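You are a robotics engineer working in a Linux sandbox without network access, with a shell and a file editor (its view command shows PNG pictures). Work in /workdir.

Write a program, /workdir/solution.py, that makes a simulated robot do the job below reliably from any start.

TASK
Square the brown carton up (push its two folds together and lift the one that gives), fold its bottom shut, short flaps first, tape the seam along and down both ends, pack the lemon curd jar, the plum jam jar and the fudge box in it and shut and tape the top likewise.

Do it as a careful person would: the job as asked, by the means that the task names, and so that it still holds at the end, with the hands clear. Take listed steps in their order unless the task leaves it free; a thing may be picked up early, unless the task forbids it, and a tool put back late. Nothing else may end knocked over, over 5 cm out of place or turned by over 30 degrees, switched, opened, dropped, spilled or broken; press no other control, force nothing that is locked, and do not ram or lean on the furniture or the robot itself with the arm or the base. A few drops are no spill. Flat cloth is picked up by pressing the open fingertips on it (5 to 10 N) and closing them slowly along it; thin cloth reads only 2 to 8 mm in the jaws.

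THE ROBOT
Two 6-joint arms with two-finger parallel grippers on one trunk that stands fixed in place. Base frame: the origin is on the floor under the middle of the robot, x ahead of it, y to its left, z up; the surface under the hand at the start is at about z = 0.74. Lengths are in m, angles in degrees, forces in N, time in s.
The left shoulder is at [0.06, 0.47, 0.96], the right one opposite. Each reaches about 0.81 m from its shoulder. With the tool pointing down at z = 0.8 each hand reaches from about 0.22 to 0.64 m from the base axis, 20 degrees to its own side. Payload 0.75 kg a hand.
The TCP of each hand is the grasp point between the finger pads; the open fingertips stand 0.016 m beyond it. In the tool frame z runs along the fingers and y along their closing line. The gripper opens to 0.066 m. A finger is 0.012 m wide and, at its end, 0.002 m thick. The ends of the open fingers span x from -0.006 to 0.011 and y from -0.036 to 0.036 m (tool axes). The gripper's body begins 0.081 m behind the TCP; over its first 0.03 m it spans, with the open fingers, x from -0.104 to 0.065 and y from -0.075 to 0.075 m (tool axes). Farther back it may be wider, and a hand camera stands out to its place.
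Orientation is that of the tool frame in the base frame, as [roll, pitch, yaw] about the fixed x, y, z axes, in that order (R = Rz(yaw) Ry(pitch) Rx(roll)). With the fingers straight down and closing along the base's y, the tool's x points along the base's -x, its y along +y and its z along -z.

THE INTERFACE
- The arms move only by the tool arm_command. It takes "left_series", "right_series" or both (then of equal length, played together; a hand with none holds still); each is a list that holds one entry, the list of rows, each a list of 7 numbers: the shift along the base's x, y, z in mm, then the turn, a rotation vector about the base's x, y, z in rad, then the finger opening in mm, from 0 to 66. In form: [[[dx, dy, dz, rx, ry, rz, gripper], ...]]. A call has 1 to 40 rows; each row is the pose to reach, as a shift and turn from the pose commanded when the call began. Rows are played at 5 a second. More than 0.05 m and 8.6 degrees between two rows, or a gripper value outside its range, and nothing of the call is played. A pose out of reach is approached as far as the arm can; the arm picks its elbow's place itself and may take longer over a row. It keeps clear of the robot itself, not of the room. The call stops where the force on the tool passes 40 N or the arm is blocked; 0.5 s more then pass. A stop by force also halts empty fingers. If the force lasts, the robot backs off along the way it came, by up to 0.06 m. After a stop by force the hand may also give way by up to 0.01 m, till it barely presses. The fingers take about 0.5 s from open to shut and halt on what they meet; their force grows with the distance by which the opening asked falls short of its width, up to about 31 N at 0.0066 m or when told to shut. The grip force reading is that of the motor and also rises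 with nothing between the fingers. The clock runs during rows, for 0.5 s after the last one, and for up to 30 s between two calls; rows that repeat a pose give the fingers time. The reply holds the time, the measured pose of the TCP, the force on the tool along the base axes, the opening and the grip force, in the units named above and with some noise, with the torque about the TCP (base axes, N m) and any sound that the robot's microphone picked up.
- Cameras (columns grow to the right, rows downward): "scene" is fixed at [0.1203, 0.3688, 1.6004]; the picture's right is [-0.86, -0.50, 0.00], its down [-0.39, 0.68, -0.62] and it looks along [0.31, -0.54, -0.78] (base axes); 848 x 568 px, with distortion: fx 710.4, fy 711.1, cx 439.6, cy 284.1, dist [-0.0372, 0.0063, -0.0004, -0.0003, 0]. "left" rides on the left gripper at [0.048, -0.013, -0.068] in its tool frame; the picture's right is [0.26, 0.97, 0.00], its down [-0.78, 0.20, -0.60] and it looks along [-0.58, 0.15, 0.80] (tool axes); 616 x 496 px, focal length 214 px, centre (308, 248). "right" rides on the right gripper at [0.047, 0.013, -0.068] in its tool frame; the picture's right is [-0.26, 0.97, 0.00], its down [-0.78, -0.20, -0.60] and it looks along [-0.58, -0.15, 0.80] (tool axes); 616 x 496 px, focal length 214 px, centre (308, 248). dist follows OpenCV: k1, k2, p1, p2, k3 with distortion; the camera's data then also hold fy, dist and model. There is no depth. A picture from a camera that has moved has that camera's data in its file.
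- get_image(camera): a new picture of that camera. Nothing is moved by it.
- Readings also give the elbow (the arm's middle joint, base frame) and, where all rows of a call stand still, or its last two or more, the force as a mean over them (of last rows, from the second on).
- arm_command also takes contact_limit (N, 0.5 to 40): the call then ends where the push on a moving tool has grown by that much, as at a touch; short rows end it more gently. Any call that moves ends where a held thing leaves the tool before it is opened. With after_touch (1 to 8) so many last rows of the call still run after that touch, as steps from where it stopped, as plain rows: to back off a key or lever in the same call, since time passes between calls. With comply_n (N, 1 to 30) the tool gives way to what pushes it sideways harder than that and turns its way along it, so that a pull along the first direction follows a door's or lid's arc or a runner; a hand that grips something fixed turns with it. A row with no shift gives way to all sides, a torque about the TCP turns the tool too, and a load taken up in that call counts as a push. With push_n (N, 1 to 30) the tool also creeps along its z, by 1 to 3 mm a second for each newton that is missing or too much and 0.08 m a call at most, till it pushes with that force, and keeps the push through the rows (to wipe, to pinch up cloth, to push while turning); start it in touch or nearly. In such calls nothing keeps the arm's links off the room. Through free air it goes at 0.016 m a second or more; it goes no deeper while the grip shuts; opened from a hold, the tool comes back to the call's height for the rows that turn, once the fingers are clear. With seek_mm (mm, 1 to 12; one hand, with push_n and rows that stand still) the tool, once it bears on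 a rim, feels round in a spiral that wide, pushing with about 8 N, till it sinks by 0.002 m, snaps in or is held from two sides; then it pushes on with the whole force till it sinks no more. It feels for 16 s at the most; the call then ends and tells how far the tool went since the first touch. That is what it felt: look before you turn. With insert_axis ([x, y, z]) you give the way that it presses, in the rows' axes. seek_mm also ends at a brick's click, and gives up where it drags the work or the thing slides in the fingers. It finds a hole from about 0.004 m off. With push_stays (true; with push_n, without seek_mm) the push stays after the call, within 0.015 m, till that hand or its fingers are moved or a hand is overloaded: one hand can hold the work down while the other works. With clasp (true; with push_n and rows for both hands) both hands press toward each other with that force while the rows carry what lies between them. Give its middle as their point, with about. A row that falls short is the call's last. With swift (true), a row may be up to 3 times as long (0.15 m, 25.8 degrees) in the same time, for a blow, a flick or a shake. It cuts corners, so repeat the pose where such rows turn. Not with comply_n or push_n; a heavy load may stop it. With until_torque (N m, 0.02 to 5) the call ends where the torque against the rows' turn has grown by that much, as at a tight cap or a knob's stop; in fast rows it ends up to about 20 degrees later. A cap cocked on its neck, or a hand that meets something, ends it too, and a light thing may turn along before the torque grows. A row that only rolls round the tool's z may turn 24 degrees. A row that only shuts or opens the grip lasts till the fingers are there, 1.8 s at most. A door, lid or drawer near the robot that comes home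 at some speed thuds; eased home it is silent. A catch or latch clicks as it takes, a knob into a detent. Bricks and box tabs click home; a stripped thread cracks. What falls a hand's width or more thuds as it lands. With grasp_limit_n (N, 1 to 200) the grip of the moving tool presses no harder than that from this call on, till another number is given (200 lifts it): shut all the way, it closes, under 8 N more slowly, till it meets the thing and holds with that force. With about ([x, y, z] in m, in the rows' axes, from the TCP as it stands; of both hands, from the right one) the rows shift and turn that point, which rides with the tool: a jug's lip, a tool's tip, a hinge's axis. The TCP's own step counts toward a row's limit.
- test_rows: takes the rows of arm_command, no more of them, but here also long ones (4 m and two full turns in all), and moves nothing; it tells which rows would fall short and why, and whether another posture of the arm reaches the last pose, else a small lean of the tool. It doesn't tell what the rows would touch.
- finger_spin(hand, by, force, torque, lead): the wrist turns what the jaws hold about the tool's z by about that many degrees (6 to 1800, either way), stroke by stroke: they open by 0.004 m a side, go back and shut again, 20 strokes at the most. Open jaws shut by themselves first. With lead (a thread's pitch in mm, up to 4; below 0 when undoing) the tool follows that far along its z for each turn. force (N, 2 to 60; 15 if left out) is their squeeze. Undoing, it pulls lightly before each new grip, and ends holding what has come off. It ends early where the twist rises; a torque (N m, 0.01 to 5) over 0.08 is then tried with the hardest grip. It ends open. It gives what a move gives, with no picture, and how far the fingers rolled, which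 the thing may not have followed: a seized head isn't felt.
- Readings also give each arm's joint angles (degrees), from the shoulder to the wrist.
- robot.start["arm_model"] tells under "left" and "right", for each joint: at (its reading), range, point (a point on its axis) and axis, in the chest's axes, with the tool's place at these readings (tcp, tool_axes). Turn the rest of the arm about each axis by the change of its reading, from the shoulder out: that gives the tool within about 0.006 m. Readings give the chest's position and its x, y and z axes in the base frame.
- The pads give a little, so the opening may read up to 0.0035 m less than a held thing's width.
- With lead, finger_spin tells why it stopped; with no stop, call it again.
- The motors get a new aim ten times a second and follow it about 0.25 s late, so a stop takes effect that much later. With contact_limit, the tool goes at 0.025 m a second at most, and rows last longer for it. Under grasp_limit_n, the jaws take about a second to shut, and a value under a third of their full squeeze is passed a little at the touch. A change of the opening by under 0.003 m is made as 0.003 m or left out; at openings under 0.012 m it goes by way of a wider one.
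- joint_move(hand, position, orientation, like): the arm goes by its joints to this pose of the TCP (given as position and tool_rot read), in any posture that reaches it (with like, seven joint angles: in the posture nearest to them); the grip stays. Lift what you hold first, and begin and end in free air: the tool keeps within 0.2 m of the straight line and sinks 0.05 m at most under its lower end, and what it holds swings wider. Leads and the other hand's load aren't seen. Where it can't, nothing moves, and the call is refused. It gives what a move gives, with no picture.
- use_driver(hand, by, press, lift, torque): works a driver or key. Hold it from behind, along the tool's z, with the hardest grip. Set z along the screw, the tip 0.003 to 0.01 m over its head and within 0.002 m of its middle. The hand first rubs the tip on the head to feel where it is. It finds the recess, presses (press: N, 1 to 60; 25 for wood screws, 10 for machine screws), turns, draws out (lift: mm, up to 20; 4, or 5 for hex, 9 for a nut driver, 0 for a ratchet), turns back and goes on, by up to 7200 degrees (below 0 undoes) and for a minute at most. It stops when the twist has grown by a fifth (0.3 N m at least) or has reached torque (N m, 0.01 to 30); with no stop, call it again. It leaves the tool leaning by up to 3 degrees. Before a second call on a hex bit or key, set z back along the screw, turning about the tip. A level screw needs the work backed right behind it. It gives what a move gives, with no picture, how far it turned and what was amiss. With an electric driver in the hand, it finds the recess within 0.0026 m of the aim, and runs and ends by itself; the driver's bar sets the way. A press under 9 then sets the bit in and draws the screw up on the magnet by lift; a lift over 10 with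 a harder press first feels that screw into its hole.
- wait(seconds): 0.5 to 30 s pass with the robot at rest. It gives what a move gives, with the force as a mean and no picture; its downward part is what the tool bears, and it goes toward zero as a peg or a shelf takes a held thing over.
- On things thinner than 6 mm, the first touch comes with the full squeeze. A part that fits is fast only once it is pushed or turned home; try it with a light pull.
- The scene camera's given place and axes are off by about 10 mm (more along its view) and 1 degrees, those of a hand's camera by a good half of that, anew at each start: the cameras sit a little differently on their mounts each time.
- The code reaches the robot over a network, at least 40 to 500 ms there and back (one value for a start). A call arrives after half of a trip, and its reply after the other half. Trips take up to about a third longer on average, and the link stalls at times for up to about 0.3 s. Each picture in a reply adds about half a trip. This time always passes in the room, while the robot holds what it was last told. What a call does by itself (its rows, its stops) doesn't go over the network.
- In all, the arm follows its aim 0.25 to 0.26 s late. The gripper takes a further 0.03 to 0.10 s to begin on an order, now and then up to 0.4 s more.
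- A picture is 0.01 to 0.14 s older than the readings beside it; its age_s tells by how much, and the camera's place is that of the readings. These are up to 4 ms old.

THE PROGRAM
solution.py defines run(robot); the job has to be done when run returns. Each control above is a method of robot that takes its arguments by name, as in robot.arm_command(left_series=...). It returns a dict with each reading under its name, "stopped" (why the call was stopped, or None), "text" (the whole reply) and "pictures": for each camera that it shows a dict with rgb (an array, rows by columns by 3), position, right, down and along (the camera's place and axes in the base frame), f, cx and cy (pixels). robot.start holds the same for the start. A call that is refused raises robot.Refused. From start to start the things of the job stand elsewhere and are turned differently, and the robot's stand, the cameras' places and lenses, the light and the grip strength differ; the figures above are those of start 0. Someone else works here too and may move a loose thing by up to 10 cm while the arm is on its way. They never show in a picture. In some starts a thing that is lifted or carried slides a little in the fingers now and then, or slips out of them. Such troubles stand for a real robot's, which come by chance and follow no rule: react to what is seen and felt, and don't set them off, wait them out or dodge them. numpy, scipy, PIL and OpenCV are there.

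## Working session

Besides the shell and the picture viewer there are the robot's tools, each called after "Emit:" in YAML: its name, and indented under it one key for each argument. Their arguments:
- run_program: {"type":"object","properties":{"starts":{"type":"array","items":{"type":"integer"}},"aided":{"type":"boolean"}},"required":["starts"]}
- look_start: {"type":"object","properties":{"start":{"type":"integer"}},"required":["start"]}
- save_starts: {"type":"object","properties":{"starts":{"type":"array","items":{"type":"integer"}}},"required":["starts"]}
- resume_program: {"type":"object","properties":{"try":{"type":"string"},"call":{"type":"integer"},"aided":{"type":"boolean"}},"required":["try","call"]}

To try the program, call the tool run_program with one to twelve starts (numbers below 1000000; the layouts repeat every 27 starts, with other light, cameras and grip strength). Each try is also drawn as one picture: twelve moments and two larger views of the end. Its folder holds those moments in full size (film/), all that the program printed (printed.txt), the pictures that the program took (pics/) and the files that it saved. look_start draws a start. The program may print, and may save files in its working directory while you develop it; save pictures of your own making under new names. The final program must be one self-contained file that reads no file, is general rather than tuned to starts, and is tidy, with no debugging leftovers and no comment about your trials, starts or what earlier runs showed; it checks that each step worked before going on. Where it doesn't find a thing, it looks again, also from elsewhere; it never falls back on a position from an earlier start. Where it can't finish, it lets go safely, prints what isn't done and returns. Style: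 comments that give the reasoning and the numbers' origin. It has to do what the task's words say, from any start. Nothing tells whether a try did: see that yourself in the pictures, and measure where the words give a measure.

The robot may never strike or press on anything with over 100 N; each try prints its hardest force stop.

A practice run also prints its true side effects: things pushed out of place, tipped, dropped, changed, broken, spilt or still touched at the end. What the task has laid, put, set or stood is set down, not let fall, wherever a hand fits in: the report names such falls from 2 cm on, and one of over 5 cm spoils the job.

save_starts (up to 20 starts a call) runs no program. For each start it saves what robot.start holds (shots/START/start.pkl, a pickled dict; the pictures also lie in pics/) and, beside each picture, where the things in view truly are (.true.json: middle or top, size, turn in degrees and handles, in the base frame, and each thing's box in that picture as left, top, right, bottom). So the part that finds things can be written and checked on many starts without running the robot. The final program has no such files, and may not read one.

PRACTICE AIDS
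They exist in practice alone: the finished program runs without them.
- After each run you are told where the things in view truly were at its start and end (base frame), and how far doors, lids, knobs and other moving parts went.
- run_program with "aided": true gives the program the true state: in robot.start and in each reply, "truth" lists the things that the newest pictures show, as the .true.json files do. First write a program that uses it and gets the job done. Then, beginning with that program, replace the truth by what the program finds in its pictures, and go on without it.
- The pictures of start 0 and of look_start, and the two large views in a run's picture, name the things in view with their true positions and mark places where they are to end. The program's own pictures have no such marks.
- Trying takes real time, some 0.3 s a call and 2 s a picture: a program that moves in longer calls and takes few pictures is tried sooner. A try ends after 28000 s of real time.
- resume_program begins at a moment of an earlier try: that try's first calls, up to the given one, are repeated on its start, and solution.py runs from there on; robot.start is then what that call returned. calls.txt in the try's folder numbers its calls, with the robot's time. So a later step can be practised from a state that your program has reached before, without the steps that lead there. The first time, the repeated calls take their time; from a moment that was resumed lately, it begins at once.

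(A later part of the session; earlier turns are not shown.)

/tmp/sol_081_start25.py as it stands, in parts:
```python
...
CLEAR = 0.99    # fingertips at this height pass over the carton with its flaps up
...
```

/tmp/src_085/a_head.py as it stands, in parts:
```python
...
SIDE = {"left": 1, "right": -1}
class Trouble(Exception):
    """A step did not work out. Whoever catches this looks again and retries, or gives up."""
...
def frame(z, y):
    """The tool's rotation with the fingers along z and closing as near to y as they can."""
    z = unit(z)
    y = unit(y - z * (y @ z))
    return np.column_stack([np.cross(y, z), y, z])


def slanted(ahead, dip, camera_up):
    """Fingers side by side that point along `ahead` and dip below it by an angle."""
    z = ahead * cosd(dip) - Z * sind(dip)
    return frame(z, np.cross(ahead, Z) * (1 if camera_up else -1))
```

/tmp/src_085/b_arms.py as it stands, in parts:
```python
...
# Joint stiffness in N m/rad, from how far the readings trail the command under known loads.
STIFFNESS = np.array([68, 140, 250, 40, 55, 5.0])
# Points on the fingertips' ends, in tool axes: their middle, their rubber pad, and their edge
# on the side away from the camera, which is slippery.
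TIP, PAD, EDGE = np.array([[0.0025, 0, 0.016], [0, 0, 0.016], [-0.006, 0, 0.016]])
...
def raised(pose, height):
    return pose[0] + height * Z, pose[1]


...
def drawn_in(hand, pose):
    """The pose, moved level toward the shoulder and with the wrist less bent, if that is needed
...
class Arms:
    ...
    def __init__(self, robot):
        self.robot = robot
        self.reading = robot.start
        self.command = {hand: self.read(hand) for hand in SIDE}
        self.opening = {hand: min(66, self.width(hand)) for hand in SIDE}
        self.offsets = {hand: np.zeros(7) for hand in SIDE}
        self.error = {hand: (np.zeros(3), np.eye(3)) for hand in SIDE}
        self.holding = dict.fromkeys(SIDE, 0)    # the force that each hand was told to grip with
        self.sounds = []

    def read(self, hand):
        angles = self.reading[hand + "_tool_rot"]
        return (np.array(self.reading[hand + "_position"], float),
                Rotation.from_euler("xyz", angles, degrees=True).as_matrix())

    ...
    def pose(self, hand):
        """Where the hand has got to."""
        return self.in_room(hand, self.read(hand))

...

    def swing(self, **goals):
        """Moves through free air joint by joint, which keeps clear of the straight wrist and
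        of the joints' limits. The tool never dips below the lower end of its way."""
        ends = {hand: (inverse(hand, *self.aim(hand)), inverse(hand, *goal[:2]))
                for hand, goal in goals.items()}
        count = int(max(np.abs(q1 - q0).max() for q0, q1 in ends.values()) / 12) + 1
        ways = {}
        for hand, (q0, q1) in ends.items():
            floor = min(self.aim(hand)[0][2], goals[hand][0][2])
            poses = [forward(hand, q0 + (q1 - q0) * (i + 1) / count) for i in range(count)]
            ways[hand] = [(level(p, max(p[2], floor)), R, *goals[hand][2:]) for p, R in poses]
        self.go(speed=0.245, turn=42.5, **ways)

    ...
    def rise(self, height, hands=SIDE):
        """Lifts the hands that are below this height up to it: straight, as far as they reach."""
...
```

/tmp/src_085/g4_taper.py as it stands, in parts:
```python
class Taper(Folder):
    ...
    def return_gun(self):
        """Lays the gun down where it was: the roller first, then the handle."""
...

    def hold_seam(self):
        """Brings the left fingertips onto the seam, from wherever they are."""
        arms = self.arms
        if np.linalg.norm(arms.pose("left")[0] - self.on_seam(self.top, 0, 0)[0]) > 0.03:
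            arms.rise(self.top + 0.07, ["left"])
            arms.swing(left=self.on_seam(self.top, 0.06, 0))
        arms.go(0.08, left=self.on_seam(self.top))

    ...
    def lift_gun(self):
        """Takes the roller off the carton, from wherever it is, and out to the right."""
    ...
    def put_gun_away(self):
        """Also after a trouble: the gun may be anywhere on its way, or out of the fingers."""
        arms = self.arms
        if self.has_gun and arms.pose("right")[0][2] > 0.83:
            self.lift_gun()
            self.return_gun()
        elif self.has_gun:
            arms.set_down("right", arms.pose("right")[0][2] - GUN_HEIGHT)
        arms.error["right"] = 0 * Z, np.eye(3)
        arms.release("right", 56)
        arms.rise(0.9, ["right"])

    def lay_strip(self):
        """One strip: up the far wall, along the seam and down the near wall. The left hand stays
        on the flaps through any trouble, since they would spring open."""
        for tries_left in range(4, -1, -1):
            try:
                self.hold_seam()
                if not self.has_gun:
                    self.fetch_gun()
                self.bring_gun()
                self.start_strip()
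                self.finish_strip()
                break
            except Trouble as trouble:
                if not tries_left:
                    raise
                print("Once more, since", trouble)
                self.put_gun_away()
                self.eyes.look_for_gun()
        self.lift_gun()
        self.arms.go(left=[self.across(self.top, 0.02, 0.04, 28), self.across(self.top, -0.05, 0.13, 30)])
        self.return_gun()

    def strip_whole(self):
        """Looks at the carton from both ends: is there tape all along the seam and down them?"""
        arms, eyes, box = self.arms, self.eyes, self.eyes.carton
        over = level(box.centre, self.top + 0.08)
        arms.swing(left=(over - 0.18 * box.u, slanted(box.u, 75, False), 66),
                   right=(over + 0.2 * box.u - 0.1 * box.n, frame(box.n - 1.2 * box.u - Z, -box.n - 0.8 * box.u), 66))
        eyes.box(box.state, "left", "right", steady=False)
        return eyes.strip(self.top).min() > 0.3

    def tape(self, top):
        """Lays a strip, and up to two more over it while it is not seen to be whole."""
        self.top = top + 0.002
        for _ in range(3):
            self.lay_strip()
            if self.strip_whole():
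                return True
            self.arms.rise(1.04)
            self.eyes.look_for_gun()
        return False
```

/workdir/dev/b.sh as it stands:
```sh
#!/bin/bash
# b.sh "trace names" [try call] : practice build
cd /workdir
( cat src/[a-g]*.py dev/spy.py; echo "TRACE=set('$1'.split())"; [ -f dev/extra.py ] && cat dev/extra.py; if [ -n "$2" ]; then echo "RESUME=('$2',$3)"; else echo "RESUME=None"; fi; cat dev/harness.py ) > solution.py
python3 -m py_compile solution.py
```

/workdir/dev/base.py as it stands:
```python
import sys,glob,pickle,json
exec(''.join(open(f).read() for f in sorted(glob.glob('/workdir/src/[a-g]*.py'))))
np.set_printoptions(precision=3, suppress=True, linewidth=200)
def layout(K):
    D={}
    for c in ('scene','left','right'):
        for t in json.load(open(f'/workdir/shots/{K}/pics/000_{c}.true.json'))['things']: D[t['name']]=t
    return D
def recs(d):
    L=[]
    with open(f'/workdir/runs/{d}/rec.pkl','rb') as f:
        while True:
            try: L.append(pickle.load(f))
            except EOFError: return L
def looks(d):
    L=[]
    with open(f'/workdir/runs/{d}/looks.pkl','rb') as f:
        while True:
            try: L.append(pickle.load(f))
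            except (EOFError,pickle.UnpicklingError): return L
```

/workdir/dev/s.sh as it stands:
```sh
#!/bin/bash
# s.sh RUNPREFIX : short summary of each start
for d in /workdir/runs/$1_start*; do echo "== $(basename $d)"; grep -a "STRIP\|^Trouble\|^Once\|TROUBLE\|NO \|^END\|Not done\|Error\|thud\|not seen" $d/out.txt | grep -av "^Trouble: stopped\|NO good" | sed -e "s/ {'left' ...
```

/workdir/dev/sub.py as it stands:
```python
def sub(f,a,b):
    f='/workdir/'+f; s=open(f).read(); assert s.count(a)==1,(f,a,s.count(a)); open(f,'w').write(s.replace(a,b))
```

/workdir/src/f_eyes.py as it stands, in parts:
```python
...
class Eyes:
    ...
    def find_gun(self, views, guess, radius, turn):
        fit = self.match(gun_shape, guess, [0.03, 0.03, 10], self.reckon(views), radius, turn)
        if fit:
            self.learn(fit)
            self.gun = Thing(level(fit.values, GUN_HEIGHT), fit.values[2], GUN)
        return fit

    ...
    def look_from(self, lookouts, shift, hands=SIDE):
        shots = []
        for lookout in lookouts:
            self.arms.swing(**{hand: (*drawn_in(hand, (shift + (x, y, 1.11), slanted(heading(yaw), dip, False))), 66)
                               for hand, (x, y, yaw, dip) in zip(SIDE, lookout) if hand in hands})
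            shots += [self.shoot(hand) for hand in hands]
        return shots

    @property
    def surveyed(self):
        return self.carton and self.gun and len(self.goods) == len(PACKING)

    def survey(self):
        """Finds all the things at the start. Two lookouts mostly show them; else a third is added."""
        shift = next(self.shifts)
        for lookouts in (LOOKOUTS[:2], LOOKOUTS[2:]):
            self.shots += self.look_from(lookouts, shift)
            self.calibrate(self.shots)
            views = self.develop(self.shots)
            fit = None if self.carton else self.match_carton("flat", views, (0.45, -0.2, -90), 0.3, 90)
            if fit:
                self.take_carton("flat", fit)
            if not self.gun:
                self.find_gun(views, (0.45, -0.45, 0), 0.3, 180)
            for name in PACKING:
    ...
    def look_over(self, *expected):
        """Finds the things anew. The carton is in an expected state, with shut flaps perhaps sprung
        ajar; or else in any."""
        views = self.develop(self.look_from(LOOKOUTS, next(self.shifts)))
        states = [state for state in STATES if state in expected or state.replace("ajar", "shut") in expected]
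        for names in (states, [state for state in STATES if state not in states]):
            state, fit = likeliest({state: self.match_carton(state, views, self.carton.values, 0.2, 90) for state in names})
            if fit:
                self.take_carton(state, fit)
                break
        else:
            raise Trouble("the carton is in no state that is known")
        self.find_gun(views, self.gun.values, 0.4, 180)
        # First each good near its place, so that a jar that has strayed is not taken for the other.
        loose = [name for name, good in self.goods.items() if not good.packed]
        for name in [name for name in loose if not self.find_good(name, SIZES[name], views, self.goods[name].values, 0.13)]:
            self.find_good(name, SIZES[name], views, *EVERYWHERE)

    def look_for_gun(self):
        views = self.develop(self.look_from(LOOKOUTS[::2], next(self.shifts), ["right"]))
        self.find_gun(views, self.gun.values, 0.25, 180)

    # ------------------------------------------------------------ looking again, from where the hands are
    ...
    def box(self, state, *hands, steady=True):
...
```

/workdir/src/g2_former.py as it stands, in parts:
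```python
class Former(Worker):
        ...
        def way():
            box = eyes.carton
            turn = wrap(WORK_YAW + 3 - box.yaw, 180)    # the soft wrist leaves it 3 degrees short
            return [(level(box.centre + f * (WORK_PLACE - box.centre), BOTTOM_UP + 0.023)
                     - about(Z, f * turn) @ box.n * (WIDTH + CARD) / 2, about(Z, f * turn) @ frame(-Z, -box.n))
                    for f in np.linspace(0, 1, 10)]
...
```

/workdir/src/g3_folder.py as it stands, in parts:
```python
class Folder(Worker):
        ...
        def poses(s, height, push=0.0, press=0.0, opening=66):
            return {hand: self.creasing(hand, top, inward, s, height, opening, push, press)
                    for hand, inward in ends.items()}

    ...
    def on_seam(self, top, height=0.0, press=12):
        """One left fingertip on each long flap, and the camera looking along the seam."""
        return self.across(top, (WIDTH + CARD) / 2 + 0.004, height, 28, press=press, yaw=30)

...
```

```bash
cd /workdir; cat dev/spy.py; cat dev/dry_patch.py; cat dev/cl.py
```

```text
# ---- practice stand-in: seeing by truth, while collecting pictures
from scipy.optimize import least_squares
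import pickle
np.set_printoptions(precision=3, suppress=True, linewidth=200)
def _T(L,name):
    for t in L:
        if t['name']==name: return t
def true_box(L):
    t=_T(L,'brown carton inside'); W={n:_T(L,'brown carton'+n) for n in ('',' back wall',' left wall',' right wall')}
    P={k:np.array(w['centre']) for k,w in W.items() if w}
    if ' left wall' in P and ' right wall' in P: d=P[' right wall']-P[' left wall']; c=(P[' right wall']+P[' left wall'])/2; yaw=yaw_of(d)
    elif '' in P and ' back wall' in P: c=(P['']+P[' back wall'])/2; yaw=W['']['yaw']
    elif t: c=np.array(t['top']); yaw=t['yaw']
    else: return None
    return c,yaw
def true_flat(L):
    t=_T(L,'brown carton')
    if t: return np.array(t['centre']),t['yaw']
    t=_T(L,'brown carton inside'); return level(np.array(t['top'])+0.042*heading(t['yaw']+90),0.742),t['yaw']
def true_gun(L,guess):
    t=_T(L,'red tape gun')
    if t is None: return None
    c=np.array(t['centre']); hd=np.array(t['handles'][0])
    def res(v):
        G=from_vector(v)@guess
        return np.r_[(c+G@[-0.093,-0.0174,0]-hd)*2000,np.degrees(np.arccos(G[2,2]))-t['tilt'],np.hypot(G[0,0],G[1,0])*wrap(yaw_of(G[:,0])-t['yaw']),v*0.5]
    return c,from_vector(least_squares(res,np.zeros(3)).x)@guess
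def true_state(L):
    o=''
    for t in L:
        n=t['name']
        if n=='brown carton': o+=f"C{t['centre']} y{t['yaw']:.0f} t{t['tilt']} "
        elif 'now' in t and abs(t['now'])>1 and ('flap' in n or 'left wall' in n): o+=''.join(w[0] for w in n.split()[2:])+f"={t['now']:.0f} "
    return o

# ---- practice tracing
import inspect,os
TRACE=set()
_init=Job.__init__
def _ini(s,robot):
    global JOB; JOB=s; _init(s,robot)
Job.__init__=_ini
def _stack(): return [f for f in inspect.stack(0) if isinstance(f.frame.f_locals.get('self'),(Worker,Job))]
def _truth():
    L=[]
    for T in REC.truths[::-1]: L+=[t for t in T if not _T(L,t['name'])]
    return L
def _draw(view,layers):
    im=np.clip(view.rgb[:,:,::-1]*1.2,0,255).astype(np.uint8).copy()
    for colour,parts,hid in layers:
      mixes,normals=view.outline(parts+hid,len(parts))
      if len(mixes):
        px=view.pixels(view.local(mixes@np.vstack(parts+hid))); miss,plain=view.edges(colour,px,normals,3)
        for p,m,pl in zip(px,miss,plain):
            cv2.circle(im,tuple(np.round(p*16).astype(int)),18,(0,255,0) if abs(m)<2.5 else (0,0,255) if pl else (255,128,0),-1,cv2.LINE_AA,4)
    return im
_match=Eyes.match
def _spy(shape,guess,spread,views,*a):
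    f=_match(shape,guess,spread,views,*a); st=inspect.stack(0); fn=[x.function for x in st[1:5]]; lc={}
    for x in st[1:5][::-1]: lc.update(x.frame.f_locals)
    tag='carton' if 'match_carton' in fn else 'good' if 'find_good' in fn else 'gun' if 'find_gun' in fn else fn[0]
    sub=lc['state'] if tag=='carton' else 'LY '*(lc['size']==LYING_JAR)+lc['name'] if tag=='good' else ''; L=_truth(); o=''
    g=f or max((Fit(shape,guess,spread,views,r) for r in (14,30,60)),key=lambda f:f.score); v=g.values
    try:
        if tag=='carton':
            W={n:_T(L,'brown carton'+n) for n in ('',' back wall',' left wall',' right wall')}; P={k:np.array(w['centre']) for k,w in W.items() if w}
            c=(P['']+P[' back wall'])/2 if '' in P and ' back wall' in P else (P[' right wall']+P[' left wall'])/2
            yaw=yaw_of(P['']-P[' back wall'])+90 if sub=='on end' else yaw_of(P[' right wall']-P[' left wall']) if ' left wall' in P and ' right wall' in P else W['']['yaw']
            o=f"d{np.round(1000*(v[:2]-c[:2])).astype(int)} {wrap(v[2]-yaw,180):.1f} ang {np.round(v[3:]).astype(int)} | "+true_state(L)
        elif tag in('good','gun'):
            t=min((t for t in L if (sub[-3:] or 'gun') in t['name']),key=lambda t:np.linalg.norm(t['centre'][:2]-v[:2]))
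            o=f"d{np.round(1000*(v[:2]-t['centre'][:2])).astype(int)} {0 if 'jar' in sub else wrap(v[2]-t['yaw'],180):.0f} tilt {t['tilt']} z {t['centre'][2]}"
    except Exception: pass
    print(f"[{REC.n}] {'look' if f else 'NO'} {tag} {sub} {''.join(x.hand[0] for x in views)} s{g.score:.2f} u{g.surprise:.0f}",np.round(v[:3],3) if tag in('carton','good','gun') else np.round(v*1000).astype(int),o)
    if 'pics' in TRACE or not f or f.score<0.75:
        os.makedirs('fit',exist_ok=True)
        cv2.imwrite(f"fit/{REC.n:03d}_{tag}_{sub.replace(' ','')}.jpg",np.hstack([_draw(x,shape(v)) for x in g.views[-6:]]))
    return f
Eyes.match=staticmethod(_spy)
_play=Arms.play
def _traced(s,rows,**kw):
    st=_stack(); names=[f.function for f in st]; k=len(s.sounds)
    try: _play(s,rows,**kw)
    except Trouble as e:
        print(f'[{REC.n}] TROUBLE in',names[:3],st[0].lineno if st else '',e); raise
    finally:
        r=s.reading; L=r.get('truth',[]); T=JOB.taper
        if 'roll' in names[:1] and 'rolls' in TRACE:
            p,R=s.pose('right'); g=true_gun(L,R@JOB.eyes.gun_grip[1]); b=true_box(L); lc=st[0].frame.f_locals
            o=f"[{REC.n}] {[round(float(lc[k])*m) for k,m in (('along',1e3),('height',1e3),('lean',1),('push',1),('press',1))]} est {np.round(T.roller()*1000).astype(int)}"
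            if g and b:
                A=about(Z,JOB.eyes.carton.yaw+wrap(b[1]-JOB.eyes.carton.yaw,180))
                o+=f" true {np.round(A.T@(g[0]+g[1]@ROLLER-level(b[0],T.top))*1000).astype(int)} lean {np.degrees(np.arctan2(g[1][:,0]@A[:,0],-g[1][2,0])):.0f} box {np.round(A.T@(b[0]-JOB.eyes.carton.centre)*1000)[:2].astype(int)}"
            print(o,f"M {JOB.eyes.carton.n@r['right_moment']:.2f} q6 {r['right_joint angles'][5]:.0f}",*s.sounds[k:])
        elif TRACE&set(names):
            o=f"[{REC.n}] {names[0]}:{st[0].lineno} "
            for h in rows: o+=f"{h[0]} {np.round(s.pose(h)[0]*1000).astype(int)} e{np.round((s.read(h)[0]-s.command[h][0])*1000).astype(int)} F{np.round(r[h+'_wrist_force']).astype(int)} w{s.width(h):.0f} "
            print(o,true_state(L),*s.sounds[k:])
        elif s.sounds[k:]: print(f'[{REC.n}] heard',names[:2],*s.sounds[k:])
Arms.play=_traced
_strip=Eyes.strip
def _sp(s,top,*a):
    v=_strip(s,top,0.08); d=''.join('.123456789#'[int(x*10+0.001)] for x in v)
    print(f'[{REC.n}] STRIP near',d[20:28][::-1],d[:20],d[28:],'far')
    if 'stop' in TRACE: raise SystemExit
    return np.r_[v[:24],v[28:32]]
Eyes.strip=_sp
import re as _re
_src=open('/workdir/src/g2_former.py').read().replace('< span - 0.006','< span + 1').replace('abs(span() - half) > 0.01','False').replace('half = span()','pass').replace('> left[2] + 0.00','> left[2] + 9.00')
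exec(compile(_src,'former','exec'))
_mg=Packer.move_good
def _mg2(s,hand,name,pose,there):
    g=s.eyes.goods[name]; off=np.linalg.norm(level(pose[0]-g.centre))
    if off>0.005 or 'v' in os.environ.get('DRY',''): print(f'<{K} {hand} {name} off {off:.3f} tilt {np.degrees(np.arccos(-pose[1][2,2])):.0f} to {there.centre[:2]}>')
    _mg(s,hand,name,pose,there)
import os
Packer.move_good=_mg2
_dr=Former.drag
def _dr2(s,spots,goal):
    print(''.join(h[0] for h in spots),end=' '); _dr(s,spots,goal)
Former.drag=_dr2
_roll=Taper.roll
def _roll2(s,along,height,lean,push=0.0,press=0.0):
    _roll(s,along,height,lean,push,press); s.lead=0
    return np.array([along,0,height-(0.01 if along<-0.115 and press else 0)])
Taper.roll=_roll2
if os.environ.get('TB'):
    import traceback
    _ti=Trouble.__init__
    def _ti2(s,*a):
        Exception.__init__(s,*a)
        st=traceback.extract_stack()
        if not any(f.name in('comfort','arm_command') for f in st): print([f'{f.name}:{f.lineno}' for f in st[-9:-1]])
    Trouble.__init__=_ti2
exec(open('/workdir/dev/base.py').read())
import sys
run=sys.argv[1]; R=recs(run)
for i in range(int(sys.argv[2]),int(sys.argv[3])):
    n,kw,r=R[i]
    if n!='arm_command': continue
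    L={t['name']:t for t in r.get('truth',[])}; c=L.get('brown carton'); w=L.get('brown carton right wall') or L.get('brown carton left wall')
    o=f"{i} "
    for h in SIDE:
        if h+'_series' in kw: o+=f"{h[0]} {np.round(np.array(r[h+'_position'])*1000,1)} F{np.round(r[h+'_wrist_force']).astype(int)} "
    print(o,c and (c['centre'],c['yaw']),w and w.get('now'),[l[:200] for l in r['text'].splitlines() if 'reach' in l])
```

```bash
cd /workdir; cp -r src /tmp/src_092; python3 - <<'EOF'
exec(open('dev/sub.py').read())
sub('src/b_arms.py','''STIFFNESS = np.array([68, 140, 250, 40, 55, 5.0])
''','''STIFFNESS = np.array([68, 140, 250, 40, 55, 5.0])
SAG = 0.007    # how far an empty hand hangs below its command
''')
sub('src/b_arms.py','''        self.sounds = []

''','''        self.adrift = set()    # the hands whose command is known only roughly, after a stop
        self.sounds = []

''')
sub('src/b_arms.py','''            self.command = {hand: self.read(hand) for hand in SIDE}
            if not stop''','''            self.command, self.adrift = {hand: self.read(hand) for hand in SIDE}, set(SIDE)
            if not stop''')
sub('src/b_arms.py','''    def swing(self, **goals):
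        """Moves through free air joint by joint, which keeps clear of the straight wrist and
        of the joints' limits. The tool never dips below the lower end of its way."""
''','''    def regain(self, hand):
        """Rows count from the robot's own command, and a stop leaves that up to 0.013 m from the
        pose that is read. A joint move names its pose outright, which makes the command known."""
        p, R = raised(self.command[hand], SAG)
        with contextlib.suppress(self.robot.Refused):
            self.reading = self.robot.joint_move(
                hand=hand, position=p.tolist(), like=self.reading[hand + "_joint angles"],
                orientation=Rotation.from_matrix(R).as_euler("xyz", degrees=True).tolist())
            if not self.reading["stopped"]:
                self.adrift.remove(hand)

    def swing(self, **goals):
        """Moves through free air joint by joint, which keeps clear of the straight wrist and
        of the joints' limits. The tool never dips below the lower end of its way."""
        for hand in sorted(self.adrift.intersection(goals)):
            self.regain(hand)
''')
sub('src/g4_taper.py','''    def hold_seam(self):
        """Brings the left fingertips onto the seam, from wherever they are."""
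        arms = self.arms
        if np.linalg.norm(arms.pose("left")[0] - self.on_seam(self.top, 0, 0)[0]) > 0.03:
''','''    @property
    def holds_seam(self):
        return np.linalg.norm(self.arms.pose("left")[0] - self.on_seam(self.top, 0, 0)[0]) < 0.03

    def hold_seam(self):
        """Brings the left fingertips onto the seam, from wherever they are."""
        arms = self.arms
        if not self.holds_seam:
''')
sub('src/g4_taper.py','''            self.lift_gun()
            self.return_gun()
        elif''','''            try:
                self.lift_gun()
            except Trouble:    # the gun hangs 0.2 m below the hand
                arms.rise(CLEAR + 0.2, ["right"])
            self.return_gun()
        elif''')
sub('src/g4_taper.py','''        arms.swing(left=(over - 0.18 * box.u, slanted(box.u, 75, False), 66),
                   right=(over + 0.2 * box.u - 0.1 * box.n, frame(box.n - 1.2 * box.u - Z, -box.n - 0.8 * box.u), 66))
''','''        poses = {"left": (over - 0.18 * box.u, slanted(box.u, 75, False)),
                 "right": (over + 0.2 * box.u - 0.1 * box.n,
                           frame(box.n - 1.2 * box.u - Z, -box.n - 0.8 * box.u))}
        arms.swing(**{hand: (*drawn_in(hand, pose), 66) for hand, pose in poses.items()})
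''')
sub('src/g4_taper.py','''        """Lays a strip, and up to two more over it while it is not seen to be whole."""
        self.top = top + 0.002
        for _ in range(3):
            self.lay_strip()
            if self.strip_whole():
                return True
            self.arms.rise(1.04)
            self.eyes.look_for_gun()
        return False
''','''        """Lays a strip, and up to two more over it while it is not seen to be whole. Flaps that
        are shut without the left hand on them may have theirs from before a trouble."""
        self.top = top + 0.002
        for _ in range(3):
            if not self.holds_seam:
                if self.strip_whole():
                    return True
                self.arms.rise(1.04)
                self.eyes.look_for_gun()
            self.lay_strip()
        return self.strip_whole()
''')
sub('src/g4_taper.py','for tries_left in range(4, -1, -1):','for tries_left in range(3, -1, -1):')
sub('src/f_eyes.py','''        self.find_gun(views, self.gun.values, 0.4, 180)
''','''        if not self.find_gun(views, self.gun.values, 0.4, 180):
            raise Trouble("the gun is not to be seen")
''')
sub('src/f_eyes.py','''        self.find_gun(views, self.gun.values, 0.25, 180)
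''','''        if not self.find_gun(views, self.gun.values, 0.25, 180):
            raise Trouble("the gun is not to be seen")
''')
EOF
python3 dev/dry.py all | grep -v "is taped" | cut -c1-400
```

```text
7 474; <8 right fudge box off 0.030 tilt 45 to [ 0.36 -0.8 ]>
25 441; <26 left fudge box off 0.015 tilt 40 to [0.33  0.108]>
26 513; 
r pick:1171<move_good:1228 q2 [(8, 4)]
r pick:1176<move_good:1228 q2 [(8, 4)]
l pick:1171<move_good:1228 q2 [(26, 5)]
l pick:1176<move_good:1228 q2 [(26, 5)]
```

```bash
cd /workdir; bash dev/b.sh "none"
```

```text
(no output)
```

Emit:
run_program:
  starts: [19,20,23]
  aided: true

```text
start 19: the program ran to its end; ended at 712 s after 438 calls; force stops 0; side effects: none; picture: runs/093_start19/film.png
truly, at the start (base frame, m): brown carton middle [0.516, -0.228, 0.742], turned -96.0 degrees; lemon curd jar middle [0.487, -0.016, 0.772], turned 147.0 degrees; brown carton inside top [0.474, -0.224, 0.818], turned -96.0 degrees; plum jam jar middle [0.598, 0.056, 0.772], turned 88.0 degrees; fudge box middle [0.352, 0.023, 0.757], turned 90.0 degrees; brown carton back bottom flap middle [0.414, -0.368, 0.751], turned to 0.0 degrees (shut 90.0, open 0.0); brown carton right bottom flap middle [0.415, -0.399, 0.744], turned to -0.0 degrees (shut 90.0, open 0.0); brown carton front bottom flap middle [0.43, -0.219, 0.742], turned to 0.0 degrees (shut 90.0, open 0.0); brown carton back wall middle [0.5, -0.377, 0.751], turned to 178.0 degrees (shut 90.0, open 0.0); brown carton left bottom flap middle [0.437, -0.19, 0.748], turned to 0.0 degrees (shut 90.0, open 0.0); brown carton right wall middle [0.497, -0.408, 0.744], turned to 2.0 degrees (shut 90.0, open 0.0); brown carton left wall middle [0.519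, -0.198, 0.748], turned to 2.0 degrees (shut 90.0, open 0.0); brown carton back top flap middle [0.586, -0.386, 0.751], turned to 0.0 degrees (shut 90.0, open 0.0); brown carton right top flap middle [0.579, -0.416, 0.744], turned to -0.0 degrees (shut 90.0, open 0.0); brown carton front top flap middle [0.602, -0.237, 0.742], turned to 0.0 degrees (shut 90.0, open 0.0); brown carton left top flap middle [0.601, -0.207, 0.748], turned to 0.0 degrees (shut 90.0, open 0.0)
truly, at the end (base frame, m): brown carton middle [0.328, -0.154, 0.79], turned 154.0 degrees; brown carton front top flap middle [0.345, -0.12, 0.838], turned to 90.3 degrees (shut 90.0, open 0.0); red tape gun middle [0.48, -0.585, 0.769], turned 5.0 degrees; brown carton left top flap middle [0.42, -0.115, 0.83], turned to 96.9 degrees (shut 90.0, open 0.0); brown carton left wall middle [0.455, -0.13, 0.79], turned to 87.4 degrees (shut 90.0, open 0.0); brown carton right top flap middle [0.298, -0.052, 0.834], turned to 90.0 degrees (shut 90.0, open 0.0); brown carton back top flap middle [0.373, -0.047, 0.838], turned to 90.3 degrees (shut 90.0, open 0.0)
truly, parts that move: brown carton back bottom flap turns from 90 (shut) to 0 (open) degrees: 0 at the start, 0 to 90.6 on the way, 90 at the end; brown carton right bottom flap turns from 90 (shut) to 0 (open) degrees: -0 at the start, -0 to 168.4 on the way, 89.7 at the end; brown carton front bottom flap turns from 90 (shut) to 0 (open) degrees: 0 at the start, -1.6 to 90.6 on the way, 90.1 at the end; brown carton back wall turns from 90 (shut) to 0 (open) degrees: 178 at the start, 45 to 178 on the way, 92.6 at the end; brown carton left bottom flap turns from 90 (shut) to 0 (open) degrees: 0 at the start, 0 to 168.9 on the way, 89.9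 at the end; brown carton right wall turns from 90 (shut) to 0 (open) degrees: 2 at the start, 2 to 135 on the way, 87.4 at the end; brown carton left wall turns from 90 (shut) to 0 (open) degrees: 2 at the start, 2 to 135 on the way, 87.4 at the end; brown carton back top flap turns from 90 (shut) to 0 (open) degrees: 0 at the start, -61.7 to 90.4 on the way, 90.3 at the end

start 20: the program ran to its end; ended at 857 s after 445 calls; force stops 0; side effects: none; picture: runs/093_start20/film.png
truly, at the start (base frame, m): brown carton middle [0.425, -0.115, 0.742], turned -84.0 degrees; lemon curd jar middle [0.33, 0.062, 0.772], turned -99.0 degrees; brown carton inside top [0.383, -0.119, 0.818], turned -84.0 degrees; plum jam jar middle [0.304, 0.166, 0.772], turned -125.0 degrees; fudge box middle [0.558, 0.117, 0.757], turned 162.0 degrees; brown carton left bottom flap middle [0.34, -0.093, 0.748], turned to 0.0 degrees (shut 90.0, open 0.0); brown carton front bottom flap middle [0.339, -0.124, 0.742], turned to 0.0 degrees (shut 90.0, open 0.0); brown carton left wall middle [0.422, -0.085, 0.748], turned to 2.0 degrees (shut 90.0, open 0.0); brown carton back bottom flap middle [0.355, -0.273, 0.751], turned to 0.0 degrees (shut 90.0, open 0.0); brown carton back wall middle [0.441, -0.264, 0.751], turned to 178.0 degrees (shut 90.0, open 0.0); brown carton right bottom flap middle [0.362, -0.303, 0.744], turned to -0.0 degrees (shut 90.0, open 0.0); brown carton right wall middle [0.444, -0.294, 0.744], turned to 2.0 degrees (shut 90.0, open 0.0); brown carton left top flap middle [0.504, -0.077, 0.748], turned to 0.0 degrees (shut 90.0, open 0.0); brown carton front top flap middle [0.511, -0.106, 0.742], turned to 0.0 degrees (shut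 90.0, open 0.0); brown carton back top flap middle [0.526, -0.255, 0.751], turned to 0.0 degrees (shut 90.0, open 0.0); brown carton right top flap middle [0.526, -0.286, 0.744], turned to -0.0 degrees (shut 90.0, open 0.0)
truly, at the end (base frame, m): brown carton middle [0.351, -0.155, 0.79], turned 155.0 degrees; red tape gun middle [0.424, -0.577, 0.769], turned 29.0 degrees; brown carton front top flap middle [0.368, -0.12, 0.838], turned to 90.3 degrees (shut 90.0, open 0.0); brown carton left top flap middle [0.443, -0.115, 0.829], turned to 97.8 degrees (shut 90.0, open 0.0); brown carton left wall middle [0.478, -0.129, 0.79], turned to 87.4 degrees (shut 90.0, open 0.0); brown carton right top flap middle [0.32, -0.053, 0.834], turned to 90.0 degrees (shut 90.0, open 0.0); brown carton back top flap middle [0.395, -0.048, 0.838], turned to 90.3 degrees (shut 90.0, open 0.0)
truly, parts that move: brown carton left bottom flap turns from 90 (shut) to 0 (open) degrees: 0 at the start, 0 to 169.3 on the way, 89.8 at the end; brown carton front bottom flap turns from 90 (shut) to 0 (open) degrees: 0 at the start, -2.2 to 90.5 on the way, 90 at the end; brown carton left wall turns from 90 (shut) to 0 (open) degrees: 2 at the start, 2 to 135 on the way, 87.4 at the end; brown carton back bottom flap turns from 90 (shut) to 0 (open) degrees: 0 at the start, 0 to 90.5 on the way, 90 at the end; brown carton back wall turns from 90 (shut) to 0 (open) degrees: 178 at the start, 45 to 178 on the way, 92.6 at the end; brown carton right bottom flap turns from 90 (shut) to 0 (open) degrees: -0 at the start, -0 to 166.6 on the way, 89.7 at the end; brown carton right wall turns from 90 (shut) to 0 (open) degrees: 2 at the start, 2 to 135 on the way, 87.4 at the end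; brown carton left top flap turns from 90 (shut) to 0 (open) degrees: 0 at the start, 0 to 168.1 on the way, 97.8 at the end

start 23: the program ran to its end; ended at 915 s after 476 calls; force stops 0; side effects: none; picture: runs/093_start23/film.png
truly, at the start (base frame, m): brown carton middle [0.398, -0.055, 0.742], turned -103.0 degrees; lemon curd jar middle [0.295, 0.125, 0.772], turned 153.0 degrees; brown carton inside top [0.357, -0.046, 0.818], turned -103.0 degrees; plum jam jar middle [0.435, 0.204, 0.772], turned -59.0 degrees; fudge box middle [0.546, 0.124, 0.757], turned -6.0 degrees; brown carton left bottom flap middle [0.325, -0.007, 0.748], turned to 0.0 degrees (shut 90.0, open 0.0); brown carton left wall middle [0.405, -0.026, 0.748], turned to 2.0 degrees (shut 90.0, open 0.0); brown carton front bottom flap middle [0.314, -0.035, 0.742], turned to 0.0 degrees (shut 90.0, open 0.0); brown carton back bottom flap middle [0.279, -0.181, 0.751], turned to 0.0 degrees (shut 90.0, open 0.0); brown carton right bottom flap middle [0.276, -0.211, 0.744], turned to -0.0 degrees (shut 90.0, open 0.0); brown carton left top flap middle [0.485, -0.045, 0.748], turned to 0.0 degrees (shut 90.0, open 0.0); brown carton back wall middle [0.363, -0.201, 0.751], turned to 178.0 degrees (shut 90.0, open 0.0); brown carton right wall middle [0.356, -0.231, 0.744], turned to 2.0 degrees (shut 90.0, open 0.0); brown carton front top flap middle [0.482, -0.075, 0.742], turned to 0.0 degrees (shut 90.0, open 0.0); brown carton back top flap middle [0.447, -0.221, 0.751], turned to 0.0 degrees (shut 90.0, open 0.0); brown carton right top flap middle [0.436, -0.25, 0.744], turned to -0.0 degrees (shut 90.0, open 0.0)
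truly, at the end (base frame, m): brown carton middle [0.338, -0.156, 0.79], turned 155.0 degrees; red tape gun middle [0.452, -0.465, 0.769], turned -12.0 degrees; brown carton front top flap middle [0.355, -0.121, 0.838], turned to 90.3 degrees (shut 90.0, open 0.0); brown carton left top flap middle [0.43, -0.116, 0.831], turned to 95.1 degrees (shut 90.0, open 0.0); brown carton left wall middle [0.465, -0.131, 0.79], turned to 87.5 degrees (shut 90.0, open 0.0); brown carton right top flap middle [0.307, -0.054, 0.834], turned to 90.0 degrees (shut 90.0, open 0.0); brown carton back top flap middle [0.382, -0.049, 0.838], turned to 90.3 degrees (shut 90.0, open 0.0)
truly, parts that move: brown carton left bottom flap turns from 90 (shut) to 0 (open) degrees: 0 at the start, 0 to 169.1 on the way, 89.8 at the end; brown carton left wall turns from 90 (shut) to 0 (open) degrees: 2 at the start, 2 to 135 on the way, 87.5 at the end; brown carton front bottom flap turns from 90 (shut) to 0 (open) degrees: 0 at the start, -1.5 to 90.5 on the way, 90 at the end; brown carton back bottom flap turns from 90 (shut) to 0 (open) degrees: 0 at the start, 0 to 90.4 on the way, 90 at the end; brown carton right bottom flap turns from 90 (shut) to 0 (open) degrees: -0 at the start, -0 to 167.8 on the way, 89.7 at the end; brown carton left top flap turns from 90 (shut) to 0 (open) degrees: 0 at the start, 0 to 165.6 on the way, 95.1 at the end; brown carton back wall turns from 90 (shut) to 0 (open) degrees: 178 at the start, 45 to 178 on the way, 92.5 at the end; brown carton right wall turns from 90 (shut) to 0 (open) degrees: 2 at the start, 2 to 135 on the way, 87.5 at the end
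```

```bash
cd /workdir; bash dev/s.sh 093 12; grep -c joint_move runs/093_start*/calls.txt; cat src/[a-g]*.py > solution.py; python3 -m py_compile solution.py
```

```text
== 093_start19
[228] STRIP near ..7##### ##########9999888777 999884.1 far
[435] STRIP near 88899### ########999988777777 99999### far
END {'bottom': True, 'top': True} 711.9
== 093_start20
[227] STRIP near ..4##### #########99999887766 9999841. far
[423] TROUBLE in ['return_gun', 'lay_strip', 'tape'] 1772 stopped in row 1 (right hand): the held thing left the tool; the commanded pose is now the measured one
[442] STRIP near 67888### ##########9999888766 88999### far
END {'bottom': True, 'top': True} 856.9
== 093_start23
Trouble: the first jar is not where it was
[269] STRIP near ..6##### ###########999887777 877775.. far
[473] STRIP near 77889### ########998877766666 67789### far
END {'bottom': True, 'top': True} 914.6
runs/093_start19/calls.txt:4
runs/093_start20/calls.txt:4
runs/093_start23/calls.txt:2
```

Emit:
run_program:
  starts: [54,55,56,57,58,59,60,61,62,63,64,65]

```text
start 54: the program ran to its end; ended at 777 s after 483 calls; force stops 0; side effects: none; picture: runs/094_start54/film.png
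truly, at the start (base frame, m): lemon curd jar middle [0.314, 0.042, 0.772], turned 162.0 degrees; brown carton inside top [0.356, -0.117, 0.818], turned -110.0 degrees; plum jam jar middle [0.558, 0.129, 0.772], turned -64.0 degrees; fudge box middle [0.434, 0.211, 0.757], turned -163.0 degrees; brown carton back wall middle [0.345, -0.272, 0.751], turned to 178.0 degrees (shut 90.0, open 0.0); brown carton left wall middle [0.406, -0.103, 0.748], turned to 2.0 degrees (shut 90.0, open 0.0); brown carton back bottom flap middle [0.264, -0.243, 0.751], turned to 0.0 degrees (shut 90.0, open 0.0); brown carton front bottom flap middle [0.315, -0.102, 0.742], turned to 0.0 degrees (shut 90.0, open 0.0); brown carton back top flap middle [0.426, -0.301, 0.751], turned to 0.0 degrees (shut 90.0, open 0.0); brown carton left bottom flap middle [0.329, -0.075, 0.748], turned to 0.0 degrees (shut 90.0, open 0.0); brown carton front top flap middle [0.477, -0.16, 0.742], turned to 0.0 degrees (shut 90.0, open 0.0); brown carton right wall middle [0.335, -0.3, 0.744], turned to 2.0 degrees (shut 90.0, open 0.0); brown carton left top flap middle [0.484, -0.131, 0.748], turned to 0.0 degrees (shut 90.0, open 0.0); brown carton right bottom flap middle [0.257, -0.272, 0.744], turned to -0.0 degrees (shut 90.0, open 0.0); brown carton right top flap middle [0.412, -0.328, 0.744], turned to -0.0 degrees (shut 90.0, open 0.0); red tape gun middle [0.502, -0.51, 0.769], turned -12.0 degrees
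truly, at the end (base frame, m): brown carton middle [0.333, -0.156, 0.79], turned 156.0 degrees; brown carton front top flap middle [0.348, -0.121, 0.838], turned to 90.3 degrees (shut 90.0, open 0.0); red tape gun middle [0.499, -0.519, 0.769], turned -22.0 degrees; brown carton left top flap middle [0.424, -0.113, 0.83], turned to 95.6 degrees (shut 90.0, open 0.0); brown carton left wall middle [0.459, -0.127, 0.79], turned to 88.1 degrees (shut 90.0, open 0.0); brown carton right top flap middle [0.299, -0.056, 0.834], turned to 90.0 degrees (shut 90.0, open 0.0); brown carton front bottom flap middle [0.348, -0.121, 0.742], turned to 90.0 degrees (shut 90.0, open 0.0); brown carton back top flap middle [0.375, -0.048, 0.838], turned to 90.3 degrees (shut 90.0, open 0.0)
truly, parts that move: brown carton back wall turns from 90 (shut) to 0 (open) degrees: 178 at the start, 45 to 178 on the way, 91.9 at the end; brown carton left wall turns from 90 (shut) to 0 (open) degrees: 2 at the start, 2 to 135 on the way, 88.1 at the end; brown carton back bottom flap turns from 90 (shut) to 0 (open) degrees: 0 at the start, 0 to 90.4 on the way, 90 at the end; brown carton front bottom flap turns from 90 (shut) to 0 (open) degrees: 0 at the start, -2.8 to 90.5 on the way, 90 at the end; brown carton back top flap turns from 90 (shut) to 0 (open) degrees: 0 at the start, -60.2 to 90.4 on the way, 90.3 at the end; brown carton left bottom flap turns from 90 (shut) to 0 (open) degrees: 0 at the start, 0 to 167.2 on the way, 89.8 at the end; brown carton front top flap turns from 90 (shut) to 0 (open) degrees: 0 at the start, -65.2 to 90.4 on the way, 90.3 at the end; brown carton right wall turns from 90 (shut) to 0 (open) degrees: 2 at the start, 2 to 135 on the way, 88.1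 at the end
Once more, since stopped in row 3 (right hand): the held thing left the tool; the commanded pose is now the measured one
The bottom is taped.
The top is taped.

start 55: the program ran to its end; ended at 894 s after 562 calls; force stops 0; side effects: none; picture: runs/094_start55/film.png
truly, at the start (base frame, m): brown carton middle [0.43, -0.069, 0.742], turned -94.0 degrees; lemon curd jar middle [0.292, 0.128, 0.772], turned 56.0 degrees; brown carton inside top [0.388, -0.065, 0.818], turned -94.0 degrees; plum jam jar middle [0.575, 0.067, 0.772], turned -2.0 degrees; fudge box middle [0.52, 0.192, 0.757], turned 19.0 degrees; brown carton front bottom flap middle [0.344, -0.062, 0.742], turned to 0.0 degrees (shut 90.0, open 0.0); brown carton left bottom flap middle [0.35, -0.032, 0.748], turned to 0.0 degrees (shut 90.0, open 0.0); brown carton back bottom flap middle [0.333, -0.212, 0.751], turned to 0.0 degrees (shut 90.0, open 0.0); brown carton left wall middle [0.432, -0.039, 0.748], turned to 2.0 degrees (shut 90.0, open 0.0); brown carton back wall middle [0.419, -0.218, 0.751], turned to 178.0 degrees (shut 90.0, open 0.0); brown carton right bottom flap middle [0.334, -0.242, 0.744], turned to -0.0 degrees (shut 90.0, open 0.0); brown carton right wall middle [0.416, -0.248, 0.744], turned to 2.0 degrees (shut 90.0, open 0.0); brown carton left top flap middle [0.515, -0.045, 0.748], turned to 0.0 degrees (shut 90.0, open 0.0); brown carton front top flap middle [0.516, -0.075, 0.742], turned to 0.0 degrees (shut 90.0, open 0.0); brown carton back top flap middle [0.505, -0.225, 0.751], turned to 0.0 degrees (shut 90.0, open 0.0); brown carton right top flap middle [0.499, -0.254, 0.744], turned to -0.0 degrees (shut 90.0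, open 0.0)
truly, at the end (base frame, m): brown carton middle [0.357, -0.157, 0.79], turned 158.0 degrees; red tape gun middle [0.469, -0.497, 0.769], turned 30.0 degrees; brown carton front top flap middle [0.371, -0.121, 0.838], turned to 90.2 degrees (shut 90.0, open 0.0); brown carton left top flap middle [0.448, -0.111, 0.833], turned to 92.0 degrees (shut 90.0, open 0.0); brown carton right top flap middle [0.321, -0.059, 0.834], turned to 90.0 degrees (shut 90.0, open 0.0); brown carton left wall middle [0.483, -0.125, 0.79], turned to 88.7 degrees (shut 90.0, open 0.0); brown carton front bottom flap middle [0.371, -0.121, 0.742], turned to 90.0 degrees (shut 90.0, open 0.0); brown carton back top flap middle [0.397, -0.048, 0.838], turned to 90.3 degrees (shut 90.0, open 0.0); brown carton right wall middle [0.285, -0.045, 0.79], turned to 88.7 degrees (shut 90.0, open 0.0)
truly, parts that move: brown carton front bottom flap turns from 90 (shut) to 0 (open) degrees: 0 at the start, -2.5 to 90.6 on the way, 90 at the end; brown carton left bottom flap turns from 90 (shut) to 0 (open) degrees: 0 at the start, 0 to 169.2 on the way, 89.7 at the end; brown carton back bottom flap turns from 90 (shut) to 0 (open) degrees: 0 at the start, 0 to 90.6 on the way, 90 at the end; brown carton left wall turns from 90 (shut) to 0 (open) degrees: 2 at the start, 2 to 135 on the way, 88.7 at the end; brown carton back wall turns from 90 (shut) to 0 (open) degrees: 178 at the start, 45 to 178 on the way, 91.3 at the end; brown carton right bottom flap turns from 90 (shut) to 0 (open) degrees: -0 at the start, -0 to 165.9 on the way, 89.7 at the end; brown carton right wall turns from 90 (shut) to 0 (open) degrees: 2 at the start, 2 to 135 on the way, 88.7 at the end; brown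 carton left top flap turns from 90 (shut) to 0 (open) degrees: 0 at the start, 0 to 169.8 on the way, 92 at the end
Trouble: the first jar is not where it was
The bottom is taped.
The top is taped.

start 56: the program ran to its end; ended at 868 s after 545 calls; force stops 0; side effects: none; picture: runs/094_start56/film.png
truly, at the start (base frame, m): brown carton middle [0.448, -0.247, 0.742], turned -100.0 degrees; lemon curd jar middle [0.333, 0.067, 0.772], turned -86.0 degrees; brown carton inside top [0.407, -0.24, 0.818], turned -100.0 degrees; plum jam jar middle [0.444, 0.003, 0.772], turned -6.0 degrees; fudge box middle [0.425, 0.104, 0.757], turned -56.0 degrees; brown carton left bottom flap middle [0.372, -0.203, 0.748], turned to 0.0 degrees (shut 90.0, open 0.0); brown carton back bottom flap middle [0.338, -0.38, 0.751], turned to 0.0 degrees (shut 90.0, open 0.0); brown carton front bottom flap middle [0.363, -0.232, 0.742], turned to 0.0 degrees (shut 90.0, open 0.0); brown carton right bottom flap middle [0.336, -0.41, 0.744], turned to -0.0 degrees (shut 90.0, open 0.0); brown carton back wall middle [0.423, -0.395, 0.751], turned to 178.0 degrees (shut 90.0, open 0.0); brown carton left wall middle [0.454, -0.217, 0.748], turned to 2.0 degrees (shut 90.0, open 0.0); brown carton right wall middle [0.417, -0.425, 0.744], turned to 2.0 degrees (shut 90.0, open 0.0); brown carton left top flap middle [0.535, -0.232, 0.748], turned to 0.0 degrees (shut 90.0, open 0.0); brown carton back top flap middle [0.508, -0.41, 0.751], turned to 0.0 degrees (shut 90.0, open 0.0); brown carton front top flap middle [0.533, -0.262, 0.742], turned to 0.0 degrees (shut 90.0, open 0.0); brown carton right top flap middle [0.499, -0.439, 0.744], turned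 to -0.0 degrees (shut 90.0, open 0.0)
truly, at the end (base frame, m): brown carton middle [0.345, -0.161, 0.79], turned 156.0 degrees; brown carton front top flap middle [0.36, -0.126, 0.838], turned to 90.3 degrees (shut 90.0, open 0.0); brown carton left top flap middle [0.435, -0.119, 0.832], turned to 93.8 degrees (shut 90.0, open 0.0); red tape gun middle [0.465, -0.669, 0.767], turned 58.0 degrees; brown carton left wall middle [0.471, -0.132, 0.79], turned to 87.4 degrees (shut 90.0, open 0.0); brown carton back top flap middle [0.385, -0.053, 0.838], turned to 90.3 degrees (shut 90.0, open 0.0)
truly, parts that move: brown carton left bottom flap turns from 90 (shut) to 0 (open) degrees: 0 at the start, 0 to 169 on the way, 89.8 at the end; brown carton back bottom flap turns from 90 (shut) to 0 (open) degrees: 0 at the start, 0 to 90.5 on the way, 90 at the end; brown carton front bottom flap turns from 90 (shut) to 0 (open) degrees: 0 at the start, -1.4 to 90.5 on the way, 90 at the end; brown carton right bottom flap turns from 90 (shut) to 0 (open) degrees: -0 at the start, -0 to 166.2 on the way, 89.7 at the end; brown carton back wall turns from 90 (shut) to 0 (open) degrees: 178 at the start, 45 to 178 on the way, 92.6 at the end; brown carton left wall turns from 90 (shut) to 0 (open) degrees: 2 at the start, 2 to 135 on the way, 87.4 at the end; brown carton right wall turns from 90 (shut) to 0 (open) degrees: 2 at the start, 2 to 135 on the way, 87.4 at the end; brown carton left top flap turns from 90 (shut) to 0 (open) degrees: 0 at the start, 0 to 168.3 on the way, 93.8 at the end
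Trouble: stopped in row 5 (right hand): the held thing left the tool; the commanded pose is now the measured one
Trouble: stopped in row 5 (right hand): the held thing left the tool; the commanded pose is now the measured one
Trouble: stopped in row 4 (right hand): the held thing left the tool; the commanded pose is now the measured one
Trouble: the gun is not to be seen
Trouble: the gun is not to be seen
Trouble: the gun is not to be seen
Trouble: the gun is not to be seen
Trouble: the gun is not to be seen
Trouble: the gun is not to be seen
Trouble: the gun is not to be seen
Not done: tape its top
The bottom is taped.

start 57: the program ran to its end; ended at 715 s after 410 calls; force stops 0; side effects: none; picture: runs/094_start57/film.png
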